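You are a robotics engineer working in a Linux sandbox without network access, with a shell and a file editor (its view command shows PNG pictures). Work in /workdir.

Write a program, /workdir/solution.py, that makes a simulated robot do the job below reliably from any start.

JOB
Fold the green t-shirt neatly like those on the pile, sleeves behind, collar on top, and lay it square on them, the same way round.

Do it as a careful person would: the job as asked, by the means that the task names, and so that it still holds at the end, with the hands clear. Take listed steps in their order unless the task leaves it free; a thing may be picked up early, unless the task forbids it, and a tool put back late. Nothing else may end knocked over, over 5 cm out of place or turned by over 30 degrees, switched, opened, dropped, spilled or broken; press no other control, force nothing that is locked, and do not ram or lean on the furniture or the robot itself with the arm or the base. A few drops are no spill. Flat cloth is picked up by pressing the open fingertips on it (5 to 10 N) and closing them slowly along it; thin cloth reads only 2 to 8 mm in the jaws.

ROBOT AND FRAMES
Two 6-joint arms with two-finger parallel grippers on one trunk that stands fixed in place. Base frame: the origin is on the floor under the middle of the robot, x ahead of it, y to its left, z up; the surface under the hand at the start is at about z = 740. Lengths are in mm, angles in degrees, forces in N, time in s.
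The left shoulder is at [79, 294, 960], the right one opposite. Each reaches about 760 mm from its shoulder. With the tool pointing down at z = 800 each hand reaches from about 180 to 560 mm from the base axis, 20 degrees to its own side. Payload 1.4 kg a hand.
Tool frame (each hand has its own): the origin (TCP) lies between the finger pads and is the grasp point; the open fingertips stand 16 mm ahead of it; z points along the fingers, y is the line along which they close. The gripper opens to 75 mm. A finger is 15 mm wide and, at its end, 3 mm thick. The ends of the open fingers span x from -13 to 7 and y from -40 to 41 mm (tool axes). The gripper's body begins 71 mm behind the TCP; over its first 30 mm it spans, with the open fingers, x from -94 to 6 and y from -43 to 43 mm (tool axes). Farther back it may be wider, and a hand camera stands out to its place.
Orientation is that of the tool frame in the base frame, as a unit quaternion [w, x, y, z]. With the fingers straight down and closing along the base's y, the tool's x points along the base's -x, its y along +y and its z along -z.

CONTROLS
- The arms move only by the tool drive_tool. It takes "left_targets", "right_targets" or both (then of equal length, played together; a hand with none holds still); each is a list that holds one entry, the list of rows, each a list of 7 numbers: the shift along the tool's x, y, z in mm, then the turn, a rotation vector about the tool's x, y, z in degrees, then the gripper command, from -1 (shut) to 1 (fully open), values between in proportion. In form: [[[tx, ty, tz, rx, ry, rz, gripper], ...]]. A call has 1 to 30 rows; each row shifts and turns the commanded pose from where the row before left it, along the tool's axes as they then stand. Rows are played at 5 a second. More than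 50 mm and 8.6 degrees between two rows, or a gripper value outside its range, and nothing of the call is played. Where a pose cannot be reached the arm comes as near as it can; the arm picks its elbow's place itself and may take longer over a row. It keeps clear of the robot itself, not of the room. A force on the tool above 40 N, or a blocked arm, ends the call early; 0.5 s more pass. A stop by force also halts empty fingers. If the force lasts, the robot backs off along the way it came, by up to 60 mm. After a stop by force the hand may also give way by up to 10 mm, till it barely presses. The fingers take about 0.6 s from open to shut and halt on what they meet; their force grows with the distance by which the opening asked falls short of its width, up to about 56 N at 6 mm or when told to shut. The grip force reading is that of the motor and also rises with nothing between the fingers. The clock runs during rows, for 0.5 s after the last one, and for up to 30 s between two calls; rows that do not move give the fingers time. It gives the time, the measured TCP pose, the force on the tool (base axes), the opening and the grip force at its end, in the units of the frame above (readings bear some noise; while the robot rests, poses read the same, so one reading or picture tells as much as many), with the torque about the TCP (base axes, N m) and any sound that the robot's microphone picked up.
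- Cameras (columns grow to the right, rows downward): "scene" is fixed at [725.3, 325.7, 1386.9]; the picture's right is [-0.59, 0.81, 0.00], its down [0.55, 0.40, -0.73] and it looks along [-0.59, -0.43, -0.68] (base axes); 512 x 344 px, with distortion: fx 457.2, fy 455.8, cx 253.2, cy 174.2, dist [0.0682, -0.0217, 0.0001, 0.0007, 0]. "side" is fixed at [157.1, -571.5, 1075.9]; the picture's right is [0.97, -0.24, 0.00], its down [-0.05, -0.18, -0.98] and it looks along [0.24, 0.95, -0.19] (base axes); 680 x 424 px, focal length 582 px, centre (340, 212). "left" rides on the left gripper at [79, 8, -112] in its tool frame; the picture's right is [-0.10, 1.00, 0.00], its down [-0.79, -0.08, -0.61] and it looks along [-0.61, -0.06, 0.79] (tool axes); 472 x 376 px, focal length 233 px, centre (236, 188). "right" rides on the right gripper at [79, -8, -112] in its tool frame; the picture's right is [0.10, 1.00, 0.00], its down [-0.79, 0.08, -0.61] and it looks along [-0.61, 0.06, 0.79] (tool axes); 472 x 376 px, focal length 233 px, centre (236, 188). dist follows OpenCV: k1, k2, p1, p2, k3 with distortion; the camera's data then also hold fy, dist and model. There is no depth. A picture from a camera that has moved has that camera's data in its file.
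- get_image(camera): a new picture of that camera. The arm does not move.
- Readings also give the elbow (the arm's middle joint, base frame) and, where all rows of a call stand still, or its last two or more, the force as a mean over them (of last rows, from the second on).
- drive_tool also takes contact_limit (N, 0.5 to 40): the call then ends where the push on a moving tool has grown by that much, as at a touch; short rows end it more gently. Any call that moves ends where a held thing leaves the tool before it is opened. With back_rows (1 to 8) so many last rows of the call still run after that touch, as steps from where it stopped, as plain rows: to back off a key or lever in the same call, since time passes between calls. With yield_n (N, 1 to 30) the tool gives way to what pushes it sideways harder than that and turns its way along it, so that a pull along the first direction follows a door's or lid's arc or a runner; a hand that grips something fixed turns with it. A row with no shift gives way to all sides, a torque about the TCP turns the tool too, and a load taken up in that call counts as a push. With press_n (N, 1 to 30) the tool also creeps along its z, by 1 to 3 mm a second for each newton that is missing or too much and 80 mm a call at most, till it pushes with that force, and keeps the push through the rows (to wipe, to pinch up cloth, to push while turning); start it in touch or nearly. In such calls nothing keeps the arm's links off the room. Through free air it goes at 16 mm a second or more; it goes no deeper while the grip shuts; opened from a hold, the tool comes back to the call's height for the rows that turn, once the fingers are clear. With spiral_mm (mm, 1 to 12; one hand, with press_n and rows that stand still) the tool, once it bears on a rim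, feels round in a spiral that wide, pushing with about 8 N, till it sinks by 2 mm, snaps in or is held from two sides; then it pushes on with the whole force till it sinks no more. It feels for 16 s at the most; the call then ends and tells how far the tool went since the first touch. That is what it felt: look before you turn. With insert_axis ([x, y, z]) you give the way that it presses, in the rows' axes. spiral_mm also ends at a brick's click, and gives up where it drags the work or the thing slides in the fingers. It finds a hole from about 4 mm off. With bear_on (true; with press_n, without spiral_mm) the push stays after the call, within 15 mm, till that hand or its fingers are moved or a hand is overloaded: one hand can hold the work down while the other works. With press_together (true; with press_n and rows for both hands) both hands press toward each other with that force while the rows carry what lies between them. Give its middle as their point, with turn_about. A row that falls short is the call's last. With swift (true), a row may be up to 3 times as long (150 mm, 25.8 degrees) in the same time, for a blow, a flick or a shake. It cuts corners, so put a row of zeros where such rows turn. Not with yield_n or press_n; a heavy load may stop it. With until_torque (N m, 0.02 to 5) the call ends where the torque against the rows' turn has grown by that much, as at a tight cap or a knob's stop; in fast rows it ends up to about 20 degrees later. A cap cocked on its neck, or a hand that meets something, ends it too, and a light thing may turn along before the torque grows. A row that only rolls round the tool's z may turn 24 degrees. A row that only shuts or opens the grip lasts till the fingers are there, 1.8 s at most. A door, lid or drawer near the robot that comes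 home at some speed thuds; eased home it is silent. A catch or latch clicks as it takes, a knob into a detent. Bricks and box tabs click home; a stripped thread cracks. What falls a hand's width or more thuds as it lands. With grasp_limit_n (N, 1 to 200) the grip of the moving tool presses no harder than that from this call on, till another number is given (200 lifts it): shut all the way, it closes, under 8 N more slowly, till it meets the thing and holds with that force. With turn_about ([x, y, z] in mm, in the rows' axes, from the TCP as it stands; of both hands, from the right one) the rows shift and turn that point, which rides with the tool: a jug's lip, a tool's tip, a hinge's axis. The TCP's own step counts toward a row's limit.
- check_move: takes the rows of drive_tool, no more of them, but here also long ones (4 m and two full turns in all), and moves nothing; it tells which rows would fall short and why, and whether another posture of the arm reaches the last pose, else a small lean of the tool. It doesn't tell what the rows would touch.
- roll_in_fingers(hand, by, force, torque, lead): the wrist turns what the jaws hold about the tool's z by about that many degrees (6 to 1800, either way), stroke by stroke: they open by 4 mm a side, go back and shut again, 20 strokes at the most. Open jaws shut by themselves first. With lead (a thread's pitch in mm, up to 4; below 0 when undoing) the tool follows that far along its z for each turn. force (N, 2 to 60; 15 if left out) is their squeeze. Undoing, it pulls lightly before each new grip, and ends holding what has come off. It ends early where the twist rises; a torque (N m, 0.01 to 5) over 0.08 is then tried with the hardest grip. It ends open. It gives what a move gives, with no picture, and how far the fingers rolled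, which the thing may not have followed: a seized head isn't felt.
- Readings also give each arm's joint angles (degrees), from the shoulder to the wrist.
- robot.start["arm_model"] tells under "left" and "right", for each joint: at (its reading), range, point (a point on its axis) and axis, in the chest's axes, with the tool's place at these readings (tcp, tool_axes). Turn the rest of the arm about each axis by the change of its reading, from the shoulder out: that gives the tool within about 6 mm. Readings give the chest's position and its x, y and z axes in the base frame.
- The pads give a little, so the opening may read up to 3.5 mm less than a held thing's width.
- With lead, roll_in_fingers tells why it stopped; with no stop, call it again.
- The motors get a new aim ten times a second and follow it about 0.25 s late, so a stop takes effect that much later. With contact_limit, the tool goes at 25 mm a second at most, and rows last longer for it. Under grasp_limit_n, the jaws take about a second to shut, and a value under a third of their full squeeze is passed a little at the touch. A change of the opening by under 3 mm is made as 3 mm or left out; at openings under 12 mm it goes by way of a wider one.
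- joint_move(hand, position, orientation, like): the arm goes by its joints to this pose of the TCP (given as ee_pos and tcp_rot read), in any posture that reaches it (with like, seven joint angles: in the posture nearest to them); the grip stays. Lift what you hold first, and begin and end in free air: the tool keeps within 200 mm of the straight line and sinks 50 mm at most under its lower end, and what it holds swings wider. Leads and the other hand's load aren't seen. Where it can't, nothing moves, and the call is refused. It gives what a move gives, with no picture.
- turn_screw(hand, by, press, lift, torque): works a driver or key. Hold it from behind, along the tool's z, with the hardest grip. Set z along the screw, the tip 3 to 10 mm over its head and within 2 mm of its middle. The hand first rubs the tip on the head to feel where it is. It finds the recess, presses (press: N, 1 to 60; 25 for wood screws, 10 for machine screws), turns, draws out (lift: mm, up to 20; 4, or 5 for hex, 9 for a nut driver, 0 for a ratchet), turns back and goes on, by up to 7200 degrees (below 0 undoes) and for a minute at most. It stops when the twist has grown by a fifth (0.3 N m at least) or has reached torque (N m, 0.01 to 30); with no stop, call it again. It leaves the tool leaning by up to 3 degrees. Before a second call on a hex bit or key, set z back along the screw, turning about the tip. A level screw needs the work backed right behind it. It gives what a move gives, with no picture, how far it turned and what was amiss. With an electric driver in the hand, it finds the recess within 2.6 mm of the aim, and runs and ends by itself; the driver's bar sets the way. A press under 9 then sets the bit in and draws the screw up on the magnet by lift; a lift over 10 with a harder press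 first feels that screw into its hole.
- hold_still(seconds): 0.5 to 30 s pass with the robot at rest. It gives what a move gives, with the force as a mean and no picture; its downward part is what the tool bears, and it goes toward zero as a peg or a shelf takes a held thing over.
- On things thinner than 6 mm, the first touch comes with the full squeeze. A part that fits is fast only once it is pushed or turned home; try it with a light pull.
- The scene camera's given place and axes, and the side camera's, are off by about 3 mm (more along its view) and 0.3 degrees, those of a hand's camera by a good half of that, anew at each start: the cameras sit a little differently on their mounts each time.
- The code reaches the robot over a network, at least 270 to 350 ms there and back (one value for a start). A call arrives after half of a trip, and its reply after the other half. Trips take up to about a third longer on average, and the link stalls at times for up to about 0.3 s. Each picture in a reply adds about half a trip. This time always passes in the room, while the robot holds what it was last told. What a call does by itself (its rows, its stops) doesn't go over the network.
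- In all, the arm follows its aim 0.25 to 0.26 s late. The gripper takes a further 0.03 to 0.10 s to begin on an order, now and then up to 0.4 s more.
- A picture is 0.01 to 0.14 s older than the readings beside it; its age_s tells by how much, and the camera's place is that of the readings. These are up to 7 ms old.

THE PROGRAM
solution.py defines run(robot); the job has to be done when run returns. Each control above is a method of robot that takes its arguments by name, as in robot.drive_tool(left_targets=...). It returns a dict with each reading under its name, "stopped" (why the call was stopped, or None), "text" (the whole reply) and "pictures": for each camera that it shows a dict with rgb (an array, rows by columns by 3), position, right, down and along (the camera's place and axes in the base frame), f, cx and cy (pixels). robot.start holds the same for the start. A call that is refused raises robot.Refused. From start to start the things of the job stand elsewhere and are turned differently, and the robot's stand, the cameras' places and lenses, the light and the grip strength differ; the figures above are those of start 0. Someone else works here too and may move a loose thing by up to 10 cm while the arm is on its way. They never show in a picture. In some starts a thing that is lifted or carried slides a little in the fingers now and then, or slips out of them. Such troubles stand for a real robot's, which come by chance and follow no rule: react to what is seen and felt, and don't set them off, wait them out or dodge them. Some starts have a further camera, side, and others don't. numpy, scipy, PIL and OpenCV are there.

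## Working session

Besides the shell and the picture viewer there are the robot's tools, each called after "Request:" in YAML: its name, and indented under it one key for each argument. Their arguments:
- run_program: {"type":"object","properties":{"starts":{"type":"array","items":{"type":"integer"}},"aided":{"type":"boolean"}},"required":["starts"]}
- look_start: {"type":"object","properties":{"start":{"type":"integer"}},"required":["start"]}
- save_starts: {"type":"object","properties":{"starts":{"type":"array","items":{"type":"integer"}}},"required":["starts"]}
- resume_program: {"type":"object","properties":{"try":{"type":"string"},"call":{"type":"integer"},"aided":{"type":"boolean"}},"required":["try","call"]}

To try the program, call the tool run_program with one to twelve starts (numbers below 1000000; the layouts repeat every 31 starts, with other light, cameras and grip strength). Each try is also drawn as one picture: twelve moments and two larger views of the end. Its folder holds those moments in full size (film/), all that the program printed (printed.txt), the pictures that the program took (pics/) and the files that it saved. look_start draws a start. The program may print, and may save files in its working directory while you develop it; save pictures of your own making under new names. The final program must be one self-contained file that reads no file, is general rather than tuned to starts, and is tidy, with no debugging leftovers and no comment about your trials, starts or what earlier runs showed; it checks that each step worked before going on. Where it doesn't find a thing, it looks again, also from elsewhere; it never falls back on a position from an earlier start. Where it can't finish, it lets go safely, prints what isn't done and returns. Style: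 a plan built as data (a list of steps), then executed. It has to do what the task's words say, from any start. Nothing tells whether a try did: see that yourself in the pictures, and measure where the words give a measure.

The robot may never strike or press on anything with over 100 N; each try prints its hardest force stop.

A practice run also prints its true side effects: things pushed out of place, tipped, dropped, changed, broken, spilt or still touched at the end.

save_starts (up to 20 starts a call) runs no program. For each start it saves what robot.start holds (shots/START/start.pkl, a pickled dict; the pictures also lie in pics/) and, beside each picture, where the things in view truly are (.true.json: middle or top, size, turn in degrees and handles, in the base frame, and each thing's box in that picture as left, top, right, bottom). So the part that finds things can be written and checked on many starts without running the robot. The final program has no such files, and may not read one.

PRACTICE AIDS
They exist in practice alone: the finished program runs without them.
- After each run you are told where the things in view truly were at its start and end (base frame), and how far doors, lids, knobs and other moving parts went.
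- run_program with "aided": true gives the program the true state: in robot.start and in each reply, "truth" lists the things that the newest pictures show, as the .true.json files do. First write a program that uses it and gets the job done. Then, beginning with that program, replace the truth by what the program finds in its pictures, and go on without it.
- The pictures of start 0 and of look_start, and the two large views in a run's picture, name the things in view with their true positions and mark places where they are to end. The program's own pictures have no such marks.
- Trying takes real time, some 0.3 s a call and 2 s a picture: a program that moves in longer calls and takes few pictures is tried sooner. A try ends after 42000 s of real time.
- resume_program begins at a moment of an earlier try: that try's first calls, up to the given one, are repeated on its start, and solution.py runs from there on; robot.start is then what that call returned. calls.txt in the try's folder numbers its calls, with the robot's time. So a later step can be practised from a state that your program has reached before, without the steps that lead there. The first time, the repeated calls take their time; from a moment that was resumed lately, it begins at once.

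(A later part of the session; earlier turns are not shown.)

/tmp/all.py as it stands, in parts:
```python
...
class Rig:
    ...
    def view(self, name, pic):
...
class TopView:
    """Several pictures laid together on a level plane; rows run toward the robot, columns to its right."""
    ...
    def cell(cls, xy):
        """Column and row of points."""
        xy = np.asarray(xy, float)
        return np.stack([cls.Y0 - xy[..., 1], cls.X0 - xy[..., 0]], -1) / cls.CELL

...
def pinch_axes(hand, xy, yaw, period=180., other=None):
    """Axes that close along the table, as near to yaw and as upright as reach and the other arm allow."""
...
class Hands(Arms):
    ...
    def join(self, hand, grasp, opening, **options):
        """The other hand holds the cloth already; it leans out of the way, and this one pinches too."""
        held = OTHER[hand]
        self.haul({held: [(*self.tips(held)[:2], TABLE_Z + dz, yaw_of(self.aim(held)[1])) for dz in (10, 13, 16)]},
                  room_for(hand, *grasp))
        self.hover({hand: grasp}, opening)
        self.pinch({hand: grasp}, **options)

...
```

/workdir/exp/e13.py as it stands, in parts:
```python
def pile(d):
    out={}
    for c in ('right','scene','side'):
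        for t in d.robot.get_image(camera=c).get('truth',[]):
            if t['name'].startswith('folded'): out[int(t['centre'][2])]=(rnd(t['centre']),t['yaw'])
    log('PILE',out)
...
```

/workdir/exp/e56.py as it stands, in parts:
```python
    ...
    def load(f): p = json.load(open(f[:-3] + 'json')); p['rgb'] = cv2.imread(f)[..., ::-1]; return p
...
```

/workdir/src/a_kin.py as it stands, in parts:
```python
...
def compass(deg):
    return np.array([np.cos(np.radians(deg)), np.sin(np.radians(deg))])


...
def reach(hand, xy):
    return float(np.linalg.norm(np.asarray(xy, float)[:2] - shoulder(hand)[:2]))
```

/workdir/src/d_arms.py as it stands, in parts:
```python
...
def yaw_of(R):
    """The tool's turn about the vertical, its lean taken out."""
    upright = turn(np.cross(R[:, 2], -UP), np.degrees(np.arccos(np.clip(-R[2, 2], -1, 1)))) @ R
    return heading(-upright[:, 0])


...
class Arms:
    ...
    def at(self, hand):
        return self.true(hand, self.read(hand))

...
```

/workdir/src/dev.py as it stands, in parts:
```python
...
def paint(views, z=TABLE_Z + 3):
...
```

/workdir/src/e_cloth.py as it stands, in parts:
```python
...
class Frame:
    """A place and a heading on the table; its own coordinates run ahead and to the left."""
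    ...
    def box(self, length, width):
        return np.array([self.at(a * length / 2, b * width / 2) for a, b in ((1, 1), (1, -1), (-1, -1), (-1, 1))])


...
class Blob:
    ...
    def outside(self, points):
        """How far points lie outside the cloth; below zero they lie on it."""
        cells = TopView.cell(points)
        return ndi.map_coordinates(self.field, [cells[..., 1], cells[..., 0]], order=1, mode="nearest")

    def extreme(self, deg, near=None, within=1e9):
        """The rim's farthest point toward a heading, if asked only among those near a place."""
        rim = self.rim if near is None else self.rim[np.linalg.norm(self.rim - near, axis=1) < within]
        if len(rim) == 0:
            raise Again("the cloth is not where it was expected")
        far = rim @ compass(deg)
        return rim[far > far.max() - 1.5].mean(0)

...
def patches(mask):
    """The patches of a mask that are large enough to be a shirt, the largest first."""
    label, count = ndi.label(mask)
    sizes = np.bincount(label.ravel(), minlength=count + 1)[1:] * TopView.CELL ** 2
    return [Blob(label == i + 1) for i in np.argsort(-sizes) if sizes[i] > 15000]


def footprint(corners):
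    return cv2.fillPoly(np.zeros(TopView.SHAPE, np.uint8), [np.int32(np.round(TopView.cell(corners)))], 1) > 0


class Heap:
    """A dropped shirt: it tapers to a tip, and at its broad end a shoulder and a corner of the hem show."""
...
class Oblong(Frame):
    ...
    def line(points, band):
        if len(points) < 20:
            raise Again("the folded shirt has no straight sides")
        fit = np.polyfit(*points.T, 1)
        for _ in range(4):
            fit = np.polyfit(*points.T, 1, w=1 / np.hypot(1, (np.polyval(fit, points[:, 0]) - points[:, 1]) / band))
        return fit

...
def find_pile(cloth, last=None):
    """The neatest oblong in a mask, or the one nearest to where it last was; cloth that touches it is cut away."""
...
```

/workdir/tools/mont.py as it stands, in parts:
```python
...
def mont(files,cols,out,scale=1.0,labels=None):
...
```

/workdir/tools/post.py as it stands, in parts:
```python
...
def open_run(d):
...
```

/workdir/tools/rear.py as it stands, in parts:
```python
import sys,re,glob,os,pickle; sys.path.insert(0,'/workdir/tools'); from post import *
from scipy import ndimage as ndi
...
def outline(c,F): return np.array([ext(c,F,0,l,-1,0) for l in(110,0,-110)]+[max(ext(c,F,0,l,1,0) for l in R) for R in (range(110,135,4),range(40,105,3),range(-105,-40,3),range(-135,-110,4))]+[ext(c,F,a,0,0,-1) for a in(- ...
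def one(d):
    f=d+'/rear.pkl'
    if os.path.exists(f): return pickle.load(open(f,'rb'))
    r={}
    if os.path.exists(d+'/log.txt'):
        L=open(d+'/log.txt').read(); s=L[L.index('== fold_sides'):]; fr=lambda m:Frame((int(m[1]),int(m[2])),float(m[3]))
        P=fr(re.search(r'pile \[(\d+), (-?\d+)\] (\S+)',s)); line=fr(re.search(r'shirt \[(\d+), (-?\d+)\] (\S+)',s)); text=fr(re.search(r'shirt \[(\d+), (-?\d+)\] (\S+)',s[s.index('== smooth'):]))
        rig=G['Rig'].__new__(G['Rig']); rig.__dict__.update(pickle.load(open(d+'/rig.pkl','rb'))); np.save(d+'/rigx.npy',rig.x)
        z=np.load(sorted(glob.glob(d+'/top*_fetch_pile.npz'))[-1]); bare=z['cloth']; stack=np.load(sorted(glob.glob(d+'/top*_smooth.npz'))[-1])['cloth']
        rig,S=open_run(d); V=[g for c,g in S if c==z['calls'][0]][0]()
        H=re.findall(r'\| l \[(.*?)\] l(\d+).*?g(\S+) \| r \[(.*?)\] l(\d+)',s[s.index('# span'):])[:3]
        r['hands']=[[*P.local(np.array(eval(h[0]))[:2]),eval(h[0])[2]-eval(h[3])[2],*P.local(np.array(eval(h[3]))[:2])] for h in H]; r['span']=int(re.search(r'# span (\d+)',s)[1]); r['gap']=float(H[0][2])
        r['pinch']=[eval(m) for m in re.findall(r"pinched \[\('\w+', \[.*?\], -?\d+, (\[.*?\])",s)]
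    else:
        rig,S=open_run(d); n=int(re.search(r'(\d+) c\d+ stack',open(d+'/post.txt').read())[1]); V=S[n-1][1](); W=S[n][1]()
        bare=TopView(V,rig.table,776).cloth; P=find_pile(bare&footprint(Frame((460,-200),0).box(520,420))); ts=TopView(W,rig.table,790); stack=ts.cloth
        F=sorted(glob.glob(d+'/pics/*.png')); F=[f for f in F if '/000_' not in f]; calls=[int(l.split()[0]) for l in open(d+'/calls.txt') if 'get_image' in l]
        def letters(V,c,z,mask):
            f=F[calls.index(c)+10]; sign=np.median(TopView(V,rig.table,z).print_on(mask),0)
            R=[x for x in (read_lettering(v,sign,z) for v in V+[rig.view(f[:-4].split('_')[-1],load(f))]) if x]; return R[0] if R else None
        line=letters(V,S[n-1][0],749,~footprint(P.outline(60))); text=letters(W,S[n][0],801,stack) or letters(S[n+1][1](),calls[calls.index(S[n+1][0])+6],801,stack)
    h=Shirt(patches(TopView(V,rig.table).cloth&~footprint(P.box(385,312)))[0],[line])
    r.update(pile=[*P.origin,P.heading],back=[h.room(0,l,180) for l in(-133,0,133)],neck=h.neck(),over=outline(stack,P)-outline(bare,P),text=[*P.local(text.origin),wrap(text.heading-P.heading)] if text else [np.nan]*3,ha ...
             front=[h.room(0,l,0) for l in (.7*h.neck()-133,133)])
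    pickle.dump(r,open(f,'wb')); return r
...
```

Request:
run_program:
  starts: [782,800,801,802,803,804,805,808,811,818,821,830]

```text
start 782: the program ran to its end; ended at 435 s after 327 calls; force stops 0; side effects: none; picture: runs/058_start782/film.png
truly, at the start (base frame, mm): green t-shirt middle [358.0, -4.0, 761.0], its own corners (two of the hem, then the upper outer ends) [[235.0, 76.0, 741.0], [378.0, 9.0, 745.0], [228.0, -2.0, 744.0], [292.0, 165.0, 741.0]], the middle of its top edge [452.0, 68.0, 741.0], 24% lying open; folded green t-shirt middle [482.0, -489.0, 769.0], turned -82.0 degrees; folded green t-shirt middle [485.0, -477.0, 749.0], turned -85.0 degrees
truly, at the end (base frame, mm): green t-shirt middle [454.0, -498.0, 791.0], its own corners (two of the hem, then the upper outer ends) [[597.0, -431.0, 786.0], [583.0, -526.0, 788.0], [482.0, -459.0, 787.0], [501.0, -514.0, 780.0]], the middle of its top edge [630.0, -458.0, 781.0], 29% lying open; folded green t-shirt middle [465.0, -494.0, 769.0], turned -77.0 degrees; folded green t-shirt middle [466.0, -486.0, 749.0], turned -80.0 degrees
The shirt is folded and lies on the pile.

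start 800: the program ran to its end; ended at 467 s after 328 calls; force stops 0; side effects: none; picture: runs/058_start800/film.png
truly, at the start (base frame, mm): green t-shirt middle [492.0, 54.0, 761.0], its own corners (two of the hem, then the upper outer ends) [[377.0, 144.0, 741.0], [514.0, 65.0, 745.0], [363.0, 67.0, 744.0], [441.0, 228.0, 741.0]], the middle of its top edge [593.0, 118.0, 741.0], 24% lying open; folded green t-shirt middle [461.0, -455.0, 769.0], turned -83.0 degrees; folded green t-shirt middle [464.0, -444.0, 749.0], turned -86.0 degrees
truly, at the end (base frame, mm): green t-shirt middle [428.0, -454.0, 791.0], its own corners (two of the hem, then the upper outer ends) [[575.0, -421.0, 783.0], [563.0, -514.0, 788.0], [480.0, -425.0, 796.0], [492.0, -494.0, 780.0]], the middle of its top edge [604.0, -434.0, 783.0], 27% lying open; folded green t-shirt middle [439.0, -447.0, 769.0], turned -84.0 degrees; folded green t-shirt middle [442.0, -438.0, 749.0], turned -87.0 degrees
The shirt is folded and lies on the pile.

start 801: the program ran to its end; ended at 516 s after 385 calls; force stops 0; side effects: none; picture: runs/058_start801/film.png
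truly, at the start (base frame, mm): green t-shirt middle [483.0, -79.0, 761.0], its own corners (two of the hem, then the upper outer ends) [[385.0, 29.0, 741.0], [506.0, -73.0, 745.0], [358.0, -44.0, 744.0], [463.0, 101.0, 741.0]], the middle of its top edge [593.0, -34.0, 741.0], 24% lying open
truly, at the end (base frame, mm): green t-shirt middle [426.0, -627.0, 791.0], its own corners (two of the hem, then the upper outer ends) [[574.0, -595.0, 781.0], [553.0, -649.0, 781.0], [455.0, -575.0, 790.0], [470.0, -646.0, 784.0]], the middle of its top edge [610.0, -608.0, 781.0], 28% lying open; folded green t-shirt middle [439.0, -630.0, 769.0], turned -83.0 degrees; folded green t-shirt middle [441.0, -621.0, 749.0], turned -86.0 degrees
The shirt is folded and lies on the pile.

start 802: the program ran to its end; ended at 434 s after 326 calls; force stops 0; side effects: none; picture: runs/058_start802/film.png
truly, at the start (base frame, mm): green t-shirt middle [459.0, 71.0, 761.0], its own corners (two of the hem, then the upper outer ends) [[354.0, 173.0, 741.0], [481.0, 79.0, 745.0], [332.0, 97.0, 744.0], [426.0, 249.0, 741.0]], the middle of its top edge [565.0, 124.0, 741.0], 24% lying open
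truly, at the end (base frame, mm): green t-shirt middle [494.0, -458.0, 791.0], its own corners (two of the hem, then the upper outer ends) [[667.0, -459.0, 781.0], [626.0, -539.0, 781.0], [543.0, -420.0, 796.0], [539.0, -501.0, 780.0]], the middle of its top edge [659.0, -501.0, 786.0], 28% lying open; folded green t-shirt middle [503.0, -457.0, 769.0], turned -102.0 degrees; folded green t-shirt middle [507.0, -450.0, 749.0], turned -104.0 degrees
The shirt is folded and lies on the pile.

start 803: the program ran to its end; ended at 497 s after 355 calls; force stops 0; side effects: none; picture: runs/058_start803/film.png
truly, at the start (base frame, mm): green t-shirt middle [438.0, -93.0, 761.0], its own corners (two of the hem, then the upper outer ends) [[300.0, -47.0, 741.0], [455.0, -76.0, 745.0], [312.0, -125.0, 744.0], [332.0, 54.0, 741.0]], the middle of its top edge [511.0, 1.0, 741.0], 24% lying open; folded green t-shirt middle [426.0, -602.0, 769.0], turned -92.0 degrees; folded green t-shirt middle [431.0, -602.0, 749.0], turned -94.0 degrees
truly, at the end (base frame, mm): green t-shirt middle [392.0, -587.0, 791.0], its own corners (two of the hem, then the upper outer ends) [[536.0, -563.0, 780.0], [526.0, -634.0, 781.0], [424.0, -536.0, 788.0], [457.0, -614.0, 780.0]], the middle of its top edge [571.0, -589.0, 781.0], 28% lying open; folded green t-shirt middle [397.0, -584.0, 769.0], turned -88.0 degrees; folded green t-shirt middle [402.0, -581.0, 749.0], turned -91.0 degrees
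The shirt is folded and lies on the pile.

start 804: the program ran to its end; ended at 461 s after 328 calls; force stops 0; side effects: none; picture: runs/058_start804/film.png
truly, at the start (base frame, mm): green t-shirt middle [414.0, 71.0, 761.0], its own corners (two of the hem, then the upper outer ends) [[271.0, 101.0, 741.0], [428.0, 91.0, 745.0], [292.0, 26.0, 744.0], [291.0, 205.0, 741.0]], the middle of its top edge [476.0, 173.0, 741.0], 24% lying open; folded green t-shirt middle [434.0, -437.0, 769.0], turned -100.0 degrees; folded green t-shirt middle [438.0, -434.0, 749.0], turned -102.0 degrees
truly, at the end (base frame, mm): green t-shirt middle [424.0, -435.0, 791.0], its own corners (two of the hem, then the upper outer ends) [[561.0, -456.0, 781.0], [548.0, -511.0, 781.0], [479.0, -397.0, 789.0], [456.0, -505.0, 785.0]], the middle of its top edge [596.0, -478.0, 783.0], 28% lying open; folded green t-shirt middle [445.0, -438.0, 769.0], turned -104.0 degrees; folded green t-shirt middle [448.0, -430.0, 749.0], turned -107.0 degrees
The shirt is folded and lies on the pile.

start 805: the program ran to its end; ended at 494 s after 355 calls; force stops 0; side effects: none; picture: runs/058_start805/film.png
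truly, at the start (base frame, mm): green t-shirt middle [497.0, -3.0, 761.0], its own corners (two of the hem, then the upper outer ends) [[398.0, 104.0, 741.0], [520.0, 4.0, 745.0], [371.0, 31.0, 744.0], [475.0, 177.0, 741.0]], the middle of its top edge [606.0, 43.0, 741.0], 24% lying open
truly, at the end (base frame, mm): green t-shirt middle [430.0, -550.0, 792.0], its own corners (two of the hem, then the upper outer ends) [[568.0, -524.0, 785.0], [564.0, -609.0, 781.0], [478.0, -522.0, 789.0], [475.0, -568.0, 780.0]], the middle of its top edge [611.0, -536.0, 781.0], 29% lying open; folded green t-shirt middle [456.0, -550.0, 769.0], turned -89.0 degrees; folded green t-shirt middle [460.0, -545.0, 749.0], turned -91.0 degrees
The shirt is folded and lies on the pile.

start 808: the program ran to its end; ended at 469 s after 348 calls; force stops 0; side effects: none; picture: runs/058_start808/film.png
truly, at the start (base frame, mm): green t-shirt middle [455.0, 87.0, 761.0], its own corners (two of the hem, then the upper outer ends) [[319.0, 140.0, 741.0], [473.0, 104.0, 745.0], [328.0, 62.0, 744.0], [356.0, 239.0, 741.0]], the middle of its top edge [533.0, 177.0, 741.0], 24% lying open; folded green t-shirt middle [462.0, -370.0, 769.0], turned -96.0 degrees; folded green t-shirt middle [466.0, -371.0, 749.0], turned -99.0 degrees
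truly, at the end (base frame, mm): green t-shirt middle [441.0, -358.0, 792.0], its own corners (two of the hem, then the upper outer ends) [[571.0, -368.0, 791.0], [551.0, -444.0, 787.0], [503.0, -342.0, 788.0], [473.0, -407.0, 780.0]], the middle of its top edge [617.0, -401.0, 781.0], 29% lying open; folded green t-shirt middle [462.0, -367.0, 769.0], turned -104.0 degrees; folded green t-shirt middle [465.0, -358.0, 749.0], turned -106.0 degrees
The shirt is folded and lies on the pile.

start 811: the program ran to its end; ended at 453 s after 328 calls; force stops 0; side effects: none; picture: runs/058_start811/film.png
truly, at the start (base frame, mm): green t-shirt middle [442.0, 91.0, 761.0], its own corners (two of the hem, then the upper outer ends) [[342.0, 197.0, 741.0], [465.0, 98.0, 745.0], [316.0, 123.0, 744.0], [418.0, 271.0, 741.0]], the middle of its top edge [550.0, 138.0, 741.0], 24% lying open; folded green t-shirt middle [495.0, -450.0, 769.0], turned -101.0 degrees; folded green t-shirt middle [499.0, -446.0, 749.0], turned -103.0 degrees
truly, at the end (base frame, mm): green t-shirt middle [468.0, -433.0, 791.0], its own corners (two of the hem, then the upper outer ends) [[612.0, -438.0, 782.0], [585.0, -516.0, 781.0], [514.0, -397.0, 796.0], [518.0, -476.0, 780.0]], the middle of its top edge [647.0, -484.0, 781.0], 29% lying open; folded green t-shirt middle [489.0, -433.0, 769.0], turned -105.0 degrees; folded green t-shirt middle [492.0, -425.0, 749.0], turned -108.0 degrees
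The shirt is folded and lies on the pile.

start 818: the program ran to its end; ended at 460 s after 348 calls; force stops 0; side effects: none; picture: runs/058_start818/film.png
truly, at the start (base frame, mm): green t-shirt middle [407.0, 17.0, 761.0], its own corners (two of the hem, then the upper outer ends) [[277.0, 84.0, 741.0], [426.0, 32.0, 745.0], [278.0, 6.0, 744.0], [324.0, 179.0, 741.0]], the middle of its top edge [494.0, 99.0, 741.0], 24% lying open; folded green t-shirt middle [495.0, -427.0, 769.0], turned -107.0 degrees; folded green t-shirt middle [498.0, -416.0, 749.0], turned -109.0 degrees
truly, at the end (base frame, mm): green t-shirt middle [464.0, -410.0, 792.0], its own corners (two of the hem, then the upper outer ends) [[618.0, -431.0, 783.0], [556.0, -537.0, 781.0], [507.0, -394.0, 802.0], [513.0, -419.0, 780.0]], the middle of its top edge [638.0, -456.0, 783.0], 29% lying open; folded green t-shirt middle [472.0, -411.0, 769.0], turned -106.0 degrees; folded green t-shirt middle [475.0, -401.0, 749.0], turned -109.0 degrees
The shirt is folded and lies on the pile.

start 821: the program ran to its end; ended at 407 s after 297 calls; force stops 0; side effects: none; picture: runs/058_start821/film.png
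truly, at the start (base frame, mm): green t-shirt middle [364.0, 48.0, 761.0], its own corners (two of the hem, then the upper outer ends) [[223.0, 83.0, 741.0], [380.0, 66.0, 745.0], [241.0, 7.0, 744.0], [247.0, 186.0, 741.0]], the middle of its top edge [430.0, 147.0, 741.0], 24% lying open; folded green t-shirt middle [477.0, -406.0, 769.0], turned -78.0 degrees; folded green t-shirt middle [479.0, -395.0, 749.0], turned -81.0 degrees
truly, at the end (base frame, mm): green t-shirt middle [470.0, -391.0, 790.0], its own corners (two of the hem, then the upper outer ends) [[595.0, -381.0, 783.0], [617.0, -439.0, 781.0], [503.0, -327.0, 789.0], [536.0, -438.0, 780.0]], the middle of its top edge [647.0, -392.0, 782.0], 28% lying open; folded green t-shirt middle [489.0, -387.0, 769.0], turned -87.0 degrees; folded green t-shirt middle [492.0, -379.0, 749.0], turned -89.0 degrees
The shirt is folded and lies on the pile.

start 830: the program ran to its end; ended at 215 s after 161 calls; force stops 0; side effects: none; picture: runs/058_start830/film.png
truly, at the start (base frame, mm): green t-shirt middle [347.0, 154.0, 761.0], its own corners (two of the hem, then the upper outer ends) [[214.0, 213.0, 741.0], [365.0, 170.0, 745.0], [219.0, 135.0, 744.0], [255.0, 311.0, 741.0]], the middle of its top edge [429.0, 240.0, 741.0], 24% lying open
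truly, at the end (base frame, mm): green t-shirt middle [398.0, -91.0, 775.0], its own corners (two of the hem, then the upper outer ends) [[294.0, 36.0, 742.0], [383.0, -110.0, 745.0], [271.0, -46.0, 741.0], [557.0, -90.0, 755.0]], the middle of its top edge [490.0, -86.0, 750.0], 16% lying open; folded green t-shirt middle [443.0, -401.0, 769.0], turned -106.0 degrees; folded green t-shirt middle [446.0, -391.0, 749.0], turned -108.0 degrees
Not done: spread the shirt out; pull it straight; fold the hem behind; bring the pile within reach; fold the sides and sleeves behind, onto the pile; smooth it (the shirt is not in sight).
```

View /workdir/runs/058_start830/film.png

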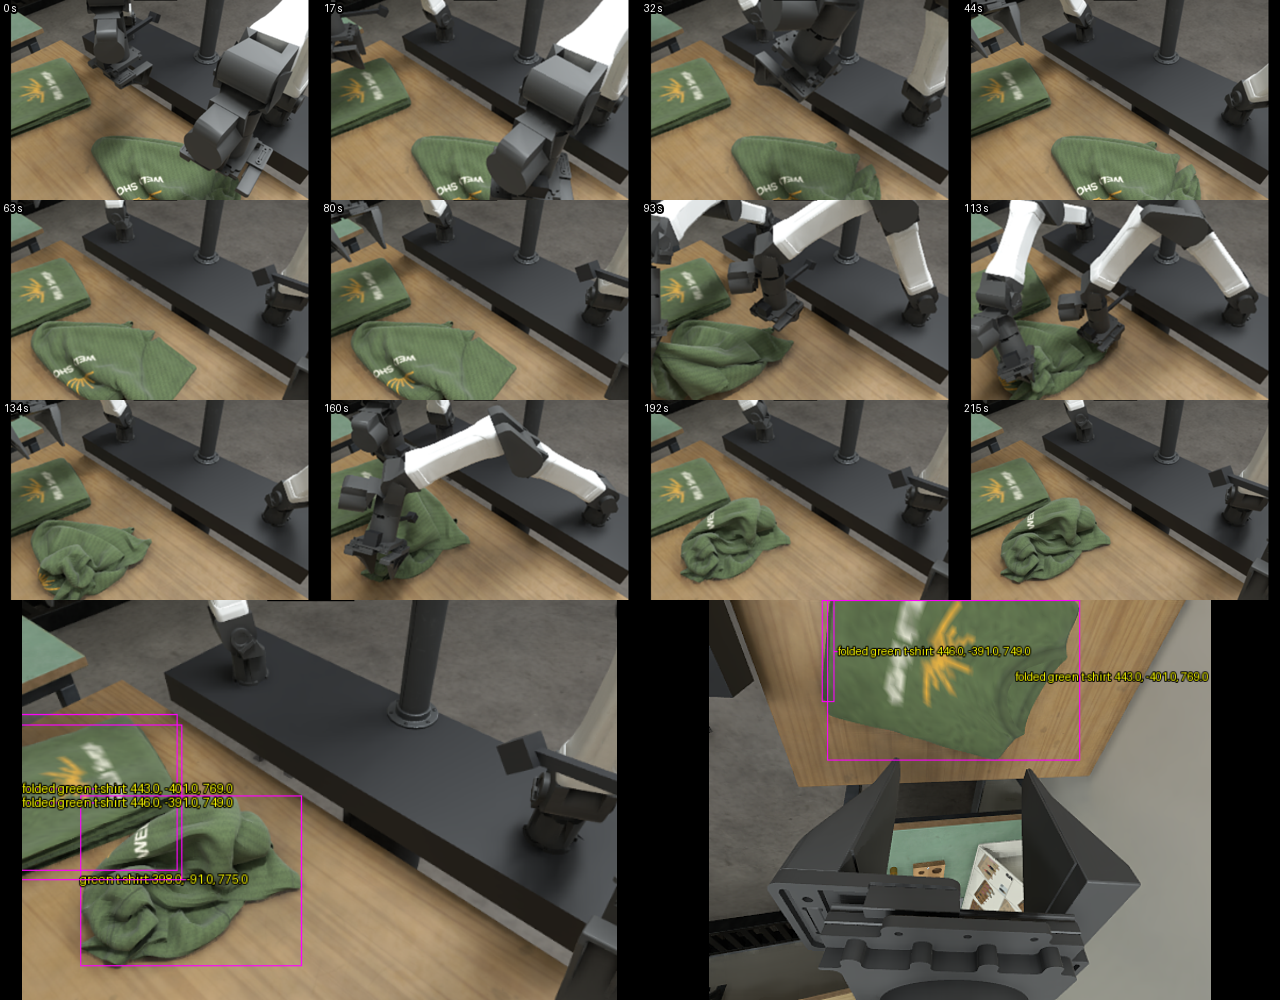

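```bash
cd /workdir && cut -c1-200 runs/058_start830/calls.txt | sed -n 40,130p; (python3 tools/post.py runs/058_start{782,800,801,802,803,804} & python3 tools/post.py runs/058_start8{05,08,11,18,21,30}; wait) && python3 tools/fin2.py $(ls -d runs/058* | grep -v 830) && (python3 tools/rear.py runs/058_start{782,800,801,802,803,804} & python3 tools/rear.py runs/058_start8{05,08,11,18,21}; wait) | sort
```

```text
40 37.8 s get_image
41 39.4 s drive_tool
42 39.8 s get_image
43 40.4 s get_image
44 42.0 s drive_tool
45 42.4 s get_image
46 43.0 s get_image
47 43.6 s get_image
48 47.9 s drive_tool
49 50.4 s drive_tool
50 50.8 s get_image
51 52.5 s drive_tool
52 55.5 s drive_tool
53 57.9 s drive_tool
54 59.9 s drive_tool
55 62.9 s drive_tool
56 63.3 s get_image
57 65.2 s drive_tool
58 65.6 s get_image
59 67.7 s drive_tool
60 68.1 s get_image
61 68.7 s get_image
62 70.3 s drive_tool
63 70.7 s get_image
64 71.3 s get_image
65 73.0 s drive_tool
66 73.4 s get_image
67 73.9 s get_image
68 75.6 s drive_tool
69 76.0 s get_image
70 76.6 s get_image
71 80.0 s drive_tool
72 82.8 s drive_tool
73 83.2 s get_image
74 85.0 s drive_tool
75 88.1 s drive_tool
76 91.1 s drive_tool
77 93.4 s drive_tool
78 93.7 s get_image
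79 95.4 s drive_tool
80 98.5 s drive_tool
81 100.4 s drive_tool
82 103.5 s drive_tool
83 105.2 s drive_tool
84 108.3 s drive_tool
85 110.0 s drive_tool
86 112.5 s drive_tool
87 114.4 s drive_tool
88 116.0 s drive_tool
89 118.8 s drive_tool
90 120.7 s drive_tool
91 121.2 s get_image
92 123.0 s drive_tool
93 123.5 s get_image
94 125.5 s drive_tool
95 125.9 s get_image
96 126.4 s get_image
97 128.2 s drive_tool
98 128.5 s get_image
99 129.1 s get_image
100 130.8 s drive_tool
101 131.2 s get_image
102 131.8 s get_image
103 133.6 s drive_tool
104 134.0 s get_image
105 134.7 s get_image
106 136.9 s drive_tool
107 137.3 s get_image
108 137.8 s get_image
109 139.8 s drive_tool
110 140.2 s get_image
111 140.8 s get_image
112 142.5 s drive_tool
113 142.8 s get_image
114 143.4 s get_image
115 146.6 s drive_tool
116 149.8 s drive_tool
117 150.2 s get_image
118 151.9 s drive_tool
119 155.1 s drive_tool
120 157.2 s drive_tool
121 159.5 s drive_tool
122 159.9 s get_image
123 161.6 s drive_tool
124 164.7 s drive_tool
125 166.4 s drive_tool
126 169.6 s drive_tool
127 171.3 s drive_tool
128 174.4 s drive_tool
129 176.0 s drive_tool
130 178.3 s drive_tool
782 L [0, 0, 2, 2, 0] R [3, 7, 10, 8, 6] rear [2, -3, -4] front [19, 10, 13, 12] | home -8 -9 6 size 354x283 pushes 3
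800 L [-1, -2, -2, -2, -2] R [3, 6, 3, 2, 0] rear [1, -4, -1] front [21, 12, 9, 10] | home -13 6 0 size 352x279 pushes 3
801 L [6, 143, 12, 6, 0] R [0, 0, -1, -2, 0] rear [-2, -4, -2] front [23, 12, 12, 6] | home -19 1 7 size 358x284 pushes 5
802 L [-139, -139, -136, -137, -139] R [-143, -140, -140, -140, -138] rear [74, -175, -173] front [-47, -61, -177, -159] | home -7 -1 0 size 356x284 pushes 3
803 L [0, -4, 0, 0, 0] R [4, 7, 6, 6, 7] rear [-4, -4, -6] front [21, 18, 17, 20] | home -18 13 4 size 358x283 pushes 4
804 L [0, -1, 0, 0, 6] R [2, 4, 4, 2, 0] rear [13, 6, 9] front [4, 1, 3, 5] | home 10 0 -4 size 347x282 pushes 3
805 L [-2, -3, 6, 8, 7] R [5, 11, 7, 6, 4] rear [16, 7, 1] front [6, -4, -2, -2] | home -19 -9 7 size 349x290 pushes 4
808 L [-2, 1, 6, 4, 6] R [1, 9, 10, 7, 8] rear [25, 12, 4] front [10, 2, 8, 7] | home -1 2 -7 size 357x291 pushes 2
811 L [0, -6, 1, 6, 8] R [2, 14, 16, 12, 6] rear [9, 6, -2] front [6, 6, 8, 11] | home -3 11 -4 size 361x294 pushes 3
818 L [0, 0, 7, 4, 6] R [6, 11, 11, 12, 10] rear [0, -2, -2] front [21, 19, 14, 10] | home -16 8 1 size 357x291 pushes 2
821 L [-2, 0, -6, -2, -2] R [6, 16, 10, 4, 4] rear [19, 4, 4] front [16, 5, -2, 7] | home 13 18 -7 size 355x291 pushes 2
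bare [140, 128, 138, 139, 139, 144, 142, 140, 140, 138, 172, 174, 173, 150, 171, 176, 157]
mean [-13, -1, -10, -10, -10, -10, -5, -6, -8, -8, 14, -14, -16, 9, 2, -9, -7]
sd   [40, 60, 40, 40, 41, 42, 43, 43, 42, 41, 21, 51, 50, 19, 21, 54, 48]
058 782 P [467,-228,-9] back [94,92,88] n -8 fr [229,238] OVER [2,-2,-4] [20,12,11,11] [4,4] text [-76,-3,1]
058 800 P [440,-190,-9] back [96,91,86] n -16 fr [224,249] OVER [0,-2,0] [20,10,9,10] [4,1] text [-77,-5,1]
058 801 P [469,-213,-18] back [113,103,87] n -16 fr [229,239] OVER [-4,-4,-2] [23,13,16,6] [0,0] text [-73,6,1]
058 802 P [491,-199,-14] back [90,89,79] n -8 fr [238,255] OVER [-2,-5,-3] [22,14,4,14] [0,6] text [-79,-11,4]
058 803 P [441,-218,-12] back [90,93,92] n -16 fr [222,238] OVER [-4,-4,-4] [22,18,16,20] [6,6] text [-70,-3,0]
058 804 P [439,-215,-9] back [98,95,88] n -22 fr [225,251] OVER [14,6,8] [6,0,2,5] [2,0] text [-88,-2,0]
058 805 P [475,-212,-15] back [101,98,91] n -6 fr [227,242] OVER [17,6,2] [7,-4,-1,0] [8,5] text [-85,-6,3]
058 808 P [445,-208,-11] back [98,102,94] n -18 fr [222,232] OVER [23,12,4] [10,4,8,6] [4,9] text [-82,1,0]
058 811 P [480,-197,-10] back [95,98,95] n 2 fr [240,240] OVER [7,4,0] [6,7,8,12] [10,6] text [-82,-17,2]
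058 818 P [501,-213,-14] back [90,95,90] n 6 fr [236,249] OVER [0,-4,-2] [23,18,13,10] [6,10] text [-79,-6,1]
058 821 P [440,-209,-3] back [88,93,93] n -6 fr [234,232] OVER [19,3,4] [16,6,1,6] [12,2] text [-83,-11,-1]
```

View /workdir/v/b.png

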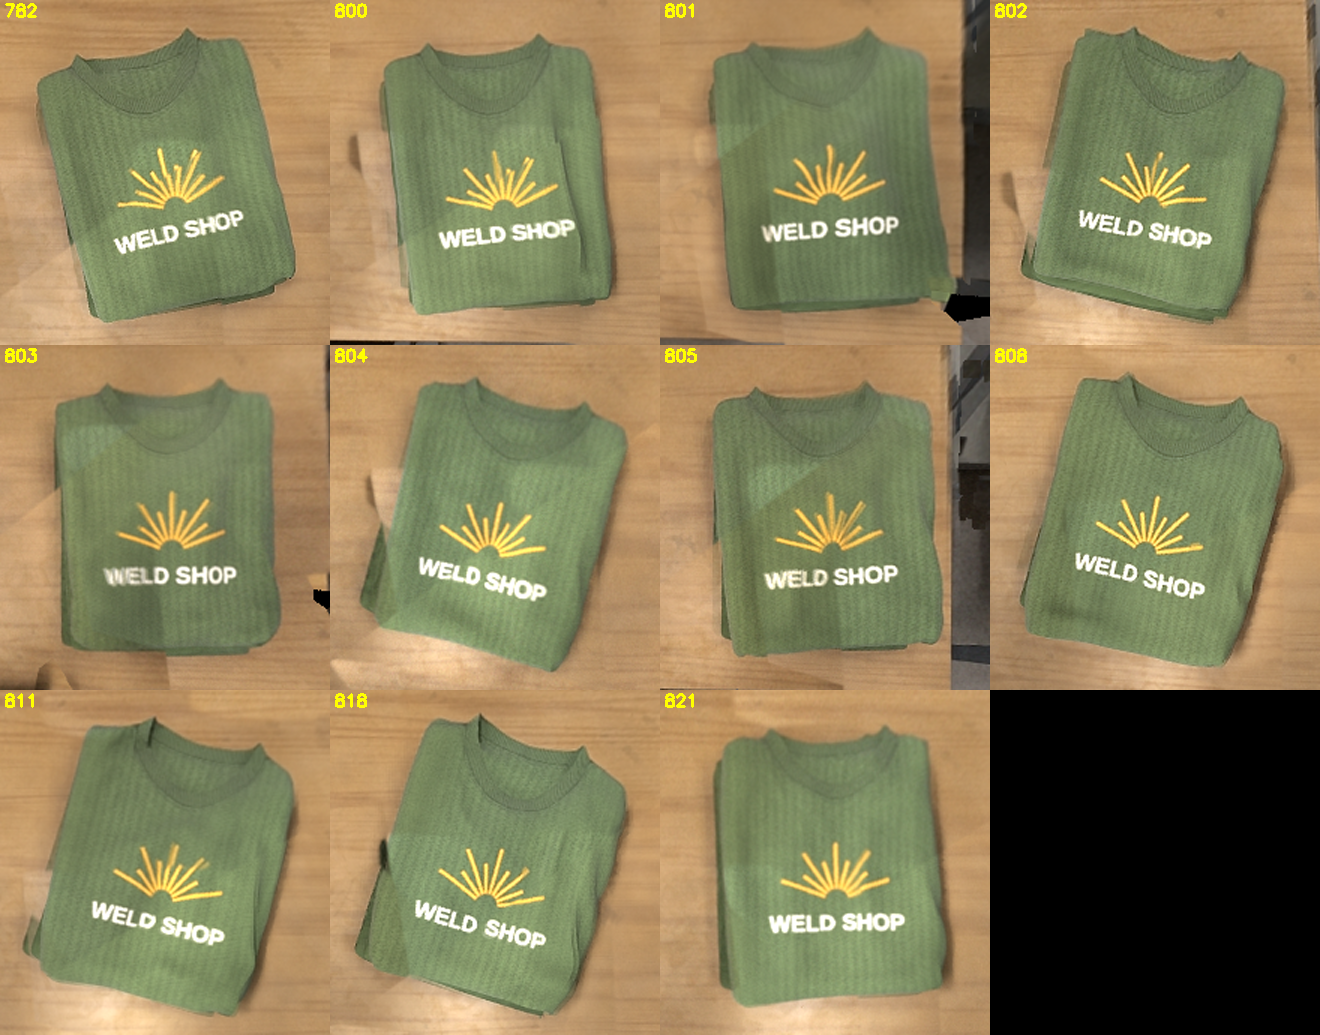

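```bash
cd /workdir && cat > tools/hem.py <<'E'
"""the heap before spreading and the left hand's close-up of the hem corner, with the planned grasps"""
import sys,glob; sys.path.insert(0,'/workdir/tools'); from post import *; from mont import mont
globals().update({k:G[k] for k in 'Frame TopView patches find_pile footprint Heap compass pinch_axes yaw_of reach paint'.split()})
ims=[];names=[]
for d in sys.argv[2:]:
    rig,S=open_run(d); F=[f for f in sorted(glob.glob(d+'/pics/*.png')) if '/000_' not in f]; calls=[int(l.split()[0]) for l in open(d+'/calls.txt') if 'get_image' in l]; N=''.join(f.split('_')[-1][0] for f in F)
    starts=[c for c,_ in S]
    c,get=next((c,g) for c,g in S[1:] if N[calls.index(c)+10:][:2]=='rl' and calls[calls.index(c)+11]-calls[calls.index(c)+10]<12); k=calls.index(c)+11
    V=get(); pile=find_pile(TopView(V,rig.table,779).cloth&footprint(Frame((450,-520),0).box(700,640))); heap=Heap(patches(TopView(V,rig.table).cloth&~footprint(pile.outline(16)))[0])
    v=rig.view('left',load(F[k])); cu=patches(TopView([v],rig.table).cloth); o=cu[0].outside(heap.hem[None])[0]; corner=cu[0].extreme(heap.hem_out,heap.hem,35) if abs(o)<25 else heap.hem
    xy=corner-22*compass(heap.hem_out); R=pinch_axes('left',xy,heap.hem_out-180)
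    print(d[-12:-9],d[-3:],'axis %.0f'%heap.axis,'hem',heap.hem.round(),'outside %.0f'%o,'moved',(corner-heap.hem).round(),'grasp inside %.0f'%-cu[0].outside(xy[None])[0],'yaw %.0f (want %.0f) lean %.0f reach %.0f'%(yaw_of(R),G['wrap'](heap.hem_out-180),np.degrees(np.arccos(-R[2,2])),reach('left',xy)),'calls',calls[k],calls[k+1]-calls[k],flush=True)
    for W in ((V,[v]) if len(sys.argv)<7 else ([v],)):
        im=paint(W,743); cc=np.round(TopView.cell(heap.hem)).astype(int); im=np.pad(im,((0,100),(0,0),(0,0)))[cc[1]-55:cc[1]+30,cc[0]-45:cc[0]+45]; s=3; im=cv2.resize(im,None,fx=s,fy=s,interpolation=cv2.INTER_CUBIC)
        px=lambda p:tuple(int(x) for x in (TopView.cell(p)-cc+[45.5,55.5])*s)
        cv2.circle(im,px(heap.hem),3,(255,0,0),-1); cv2.circle(im,px(corner),3,(0,255,255),-1)
        for sg in (1,-1): cv2.line(im,px(xy+(R@[-13,sg*24,0])[:2]),px(xy+(R@[7,sg*24,0])[:2]),(0,0,255),2)
        ims.append(im); names.append(d[-3:])
    if len(sys.argv)<7: ims.append(cv2.resize(cv2.imread(F[k])[20:275,100:370],(270,255))); names.append('raw')
mont(ims,3 if len(sys.argv)<7 else 6,sys.argv[1],1.5 if len(sys.argv)<7 else 1.,names)
E
python3 tools/hem.py v/c.png runs/058_start830 runs/057_start799
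```

```text
058 830 axis 112 hem [252.  24.] outside 45 moved [0. 0.] grasp inside -25 yaw 2 (want 2) lean 5 reach 349 calls 78 13
057 799 axis 111 hem [258.  22.] outside 15 moved [16. -3.] grasp inside 11 yaw 1 (want 1) lean 0 reach 367 calls 78 9
```

View /workdir/v/c.png

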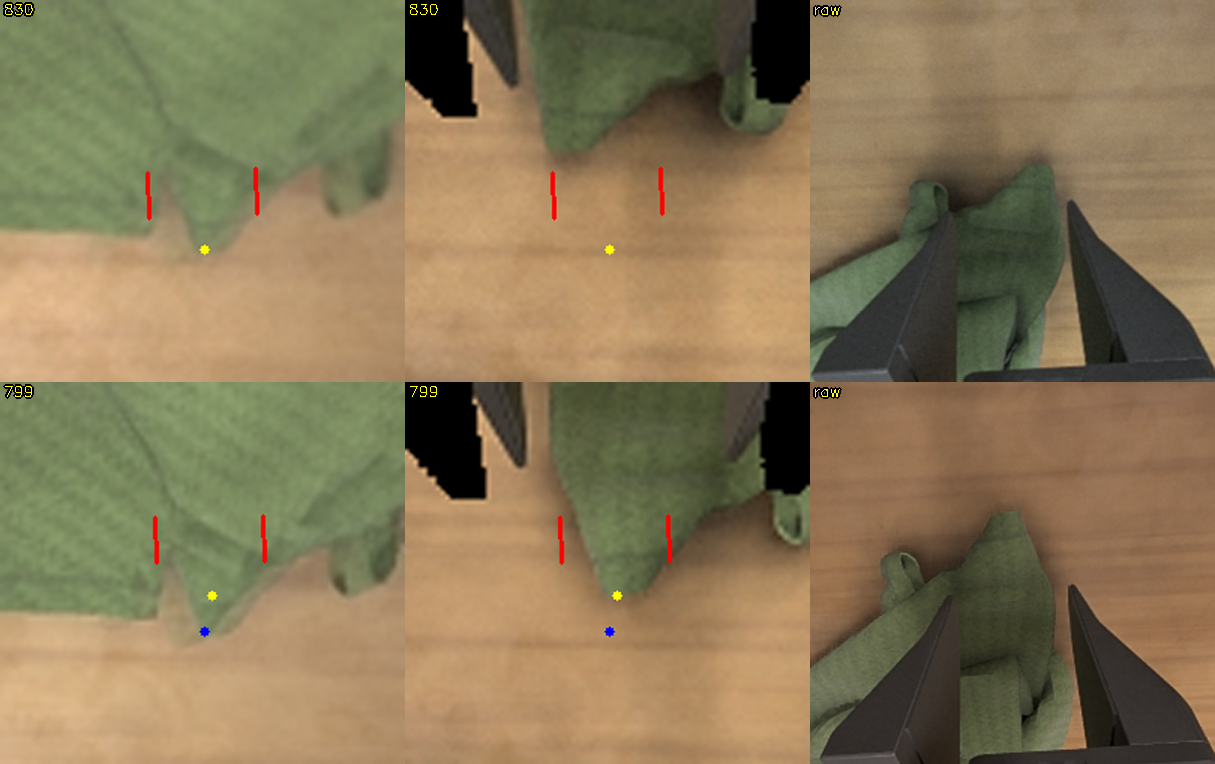

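```bash
cd /workdir && python3 - <<'E'
import sys; sys.path.insert(0,'tools'); from sub import sub
sub('tools/hem.py',("    print(d[-12:-9]","""    sx=Frame(heap.shoulder,heap.shoulder_out).at(-20,-18); Rr=pinch_axes('right',sx,heap.shoulder_out); g0=heap.hem-22*compass(heap.hem_out); aside=G['plan_aside'](G['tips_at'](sx,730,Rr)[:2],heap,(g0,pinch_axes('left',g0,heap.hem_out-180)))
    print('aside %.0f from hem %.0f->%.0f'%(np.linalg.norm(aside[:2]-sx),np.linalg.norm(sx-heap.hem),np.linalg.norm(aside[:2]-heap.hem)),end=' ')
    print(d[-12:-9]"""))
E
(python3 tools/hem.py v/c.png runs/058* runs/052_start77* > /tmp/h1.txt & python3 tools/hem.py v/d.png runs/057* runs/052_start78* > /tmp/h2.txt; wait); cat /tmp/h1.txt /tmp/h2.txt | sort -k2 -n
```

```text
aside 122 from hem 231->263 052 785 axis 62 hem [317.  68.] outside 7 moved [ 8. -4.] grasp inside 12 yaw -48 (want -48) lean 0 reach 376 calls 78 9
aside 122 from hem 241->266 057 789 axis 66 hem [245.  88.] outside 5 moved [ 7. -1.] grasp inside 13 yaw -44 (want -44) lean 0 reach 309 calls 126 9
aside 146 from hem 242->289 057 797 axis 71 hem [241.  26.] outside 4 moved [6. 0.] grasp inside 11 yaw -39 (want -39) lean 5 reach 353 calls 126 10
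aside 147 from hem 236->277 058 805 axis 65 hem [352.  -9.] outside 6 moved [ 9. -1.] grasp inside 15 yaw -45 (want -45) lean 0 reach 454 calls 78 9
aside 147 from hem 244->296 052 779 axis 74 hem [240.  71.] outside 7 moved [ 6. -4.] grasp inside 13 yaw -36 (want -36) lean 5 reach 320 calls 78 9
aside 147 from hem 245->280 058 802 axis 59 hem [284.  81.] outside 4 moved [ 5. -3.] grasp inside 12 yaw -51 (want -51) lean 0 reach 340 calls 78 9
aside 148 from hem 238->277 052 775 axis 65 hem [293.  78.] outside 7 moved [ 6. -6.] grasp inside 14 yaw -45 (want -45) lean 0 reach 352 calls 78 9
aside 148 from hem 240->276 058 811 axis 63 hem [272. 104.] outside 8 moved [10. -2.] grasp inside 13 yaw -47 (want -47) lean 0 reach 320 calls 78 10
aside 172 from hem 237->290 052 784 axis 77 hem [256.  20.] outside 9 moved [12.  0.] grasp inside 14 yaw -33 (want -33) lean 0 reach 369 calls 126 10
aside 172 from hem 238->293 052 781 axis 79 hem [281.  37.] outside 9 moved [10. -4.] grasp inside 13 yaw -31 (want -31) lean 0 reach 374 calls 78 10
aside 172 from hem 240->299 057 792 axis 73 hem [336. -19.] outside 7 moved [ 8. -2.] grasp inside 13 yaw -37 (want -37) lean 0 reach 450 calls 126 9
aside 172 from hem 242->288 057 794 axis 69 hem [244.  99.] outside 8 moved [11. -1.] grasp inside 16 yaw -41 (want -41) lean 0 reach 303 calls 126 9
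aside 172 from hem 244->302 057 798 axis 78 hem [336. -56.] outside 1 moved [3. 1.] grasp inside 13 yaw -32 (want -32) lean 0 reach 472 calls 126 9
aside 172 from hem 248->302 057 793 axis 80 hem [265.  41.] outside 10 moved [ 9. -7.] grasp inside 14 yaw -30 (want -30) lean 0 reach 362 calls 78 9
aside 173 from hem 232->285 058 801 axis 68 hem [356. -19.] outside 9 moved [ 9. -5.] grasp inside 15 yaw -42 (want -42) lean 0 reach 467 calls 78 9
aside 173 from hem 236->279 052 780 axis 57 hem [290. 101.] outside 10 moved [12. -4.] grasp inside 15 yaw -53 (want -53) lean 0 reach 337 calls 78 9
aside 173 from hem 240->297 052 786 axis 89 hem [367. -96.] outside 6 moved [8. 3.] grasp inside 14 yaw -21 (want -21) lean 10 reach 523 calls 78 10
aside 173 from hem 247->301 058 800 axis 70 hem [323.  50.] outside 8 moved [ 8. -4.] grasp inside 12 yaw -40 (want -40) lean 0 reach 394 calls 78 9
aside 197 from hem 233->298 052 787 axis 86 hem [253.  38.] outside 6 moved [ 7. -4.] grasp inside 15 yaw -24 (want -24) lean 0 reach 352 calls 126 9
aside 197 from hem 233->299 058 818 axis 87 hem [255.  39.] outside 3 moved [ 5. -1.] grasp inside 12 yaw -23 (want -23) lean 0 reach 349 calls 126 9
aside 197 from hem 235->309 057 796 axis 87 hem [289.  -3.] outside 10 moved [12. -3.] grasp inside 13 yaw -23 (want -23) lean 0 reach 409 calls 126 10
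aside 197 from hem 241->326 052 777 axis 92 hem [289. -11.] outside 6 moved [ 7. -2.] grasp inside 14 yaw -18 (want -18) lean 0 reach 410 calls 126 9
aside 198 from hem 238->311 052 778 axis 86 hem [308.   4.] outside 3 moved [5. 1.] grasp inside 13 yaw -24 (want -24) lean 0 reach 409 calls 126 9
aside 222 from hem 235->324 057 791 axis 86 hem [268. -28.] outside 10 moved [12. -2.] grasp inside 14 yaw -24 (want -24) lean 0 reach 415 calls 78 10
aside 223 from hem 236->316 052 776 axis 92 hem [287.  26.] outside 6 moved [ 8. -2.] grasp inside 12 yaw -18 (want -18) lean 0 reach 381 calls 78 10
aside 223 from hem 239->335 058 808 axis 93 hem [315. -25.] outside 12 moved [14.  3.] grasp inside 15 yaw -17 (want -17) lean 0 reach 438 calls 126 9
aside 247 from hem 241->350 057 788 axis 105 hem [248. -11.] outside 11 moved [12.  3.] grasp inside 12 yaw -5 (want -5) lean 5 reach 381 calls 78 9
aside 271 from hem 239->365 058 782 axis 97 hem [225. -22.] outside 12 moved [14.  2.] grasp inside 14 yaw -13 (want -13) lean 10 reach 382 calls 78 9
aside 273 from hem 236->358 057 790 axis 115 hem [248.  11.] outside 11 moved [12.  0.] grasp inside 11 yaw 5 (want 5) lean 5 reach 363 calls 78 10
aside 273 from hem 236->368 057 799 axis 111 hem [258.  22.] outside 15 moved [16. -3.] grasp inside 11 yaw 1 (want 1) lean 0 reach 367 calls 78 9
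aside 273 from hem 239->369 058 804 axis 112 hem [298. -31.] outside 17 moved [18.  4.] grasp inside 14 yaw 2 (want 2) lean 0 reach 429 calls 78 9
aside 273 from hem 242->377 058 830 axis 112 hem [252.  24.] outside 45 moved [0. 0.] grasp inside -25 yaw 2 (want 2) lean 5 reach 349 calls 78 13
aside 297 from hem 239->393 057 795 axis 122 hem [258. -24.] outside 40 moved [0. 0.] grasp inside -19 yaw 12 (want 12) lean 5 reach 388 calls 78 11
aside 298 from hem 240->389 058 821 axis 119 hem [250.  -0.] outside 11 moved [12.  1.] grasp inside 14 yaw 9 (want 9) lean 5 reach 371 calls 78 10
aside 321 from hem 228->392 058 803 axis 100 hem [292. -98.] outside 5 moved [ 6. -3.] grasp inside 14 yaw -10 (want -10) lean 0 reach 481 calls 78 9
aside 346 from hem 236->425 052 783 axis 111 hem [250. -58.] outside 22 moved [20. 16.] grasp inside 10 yaw 1 (want 1) lean 0 reach 413 calls 78 9
```

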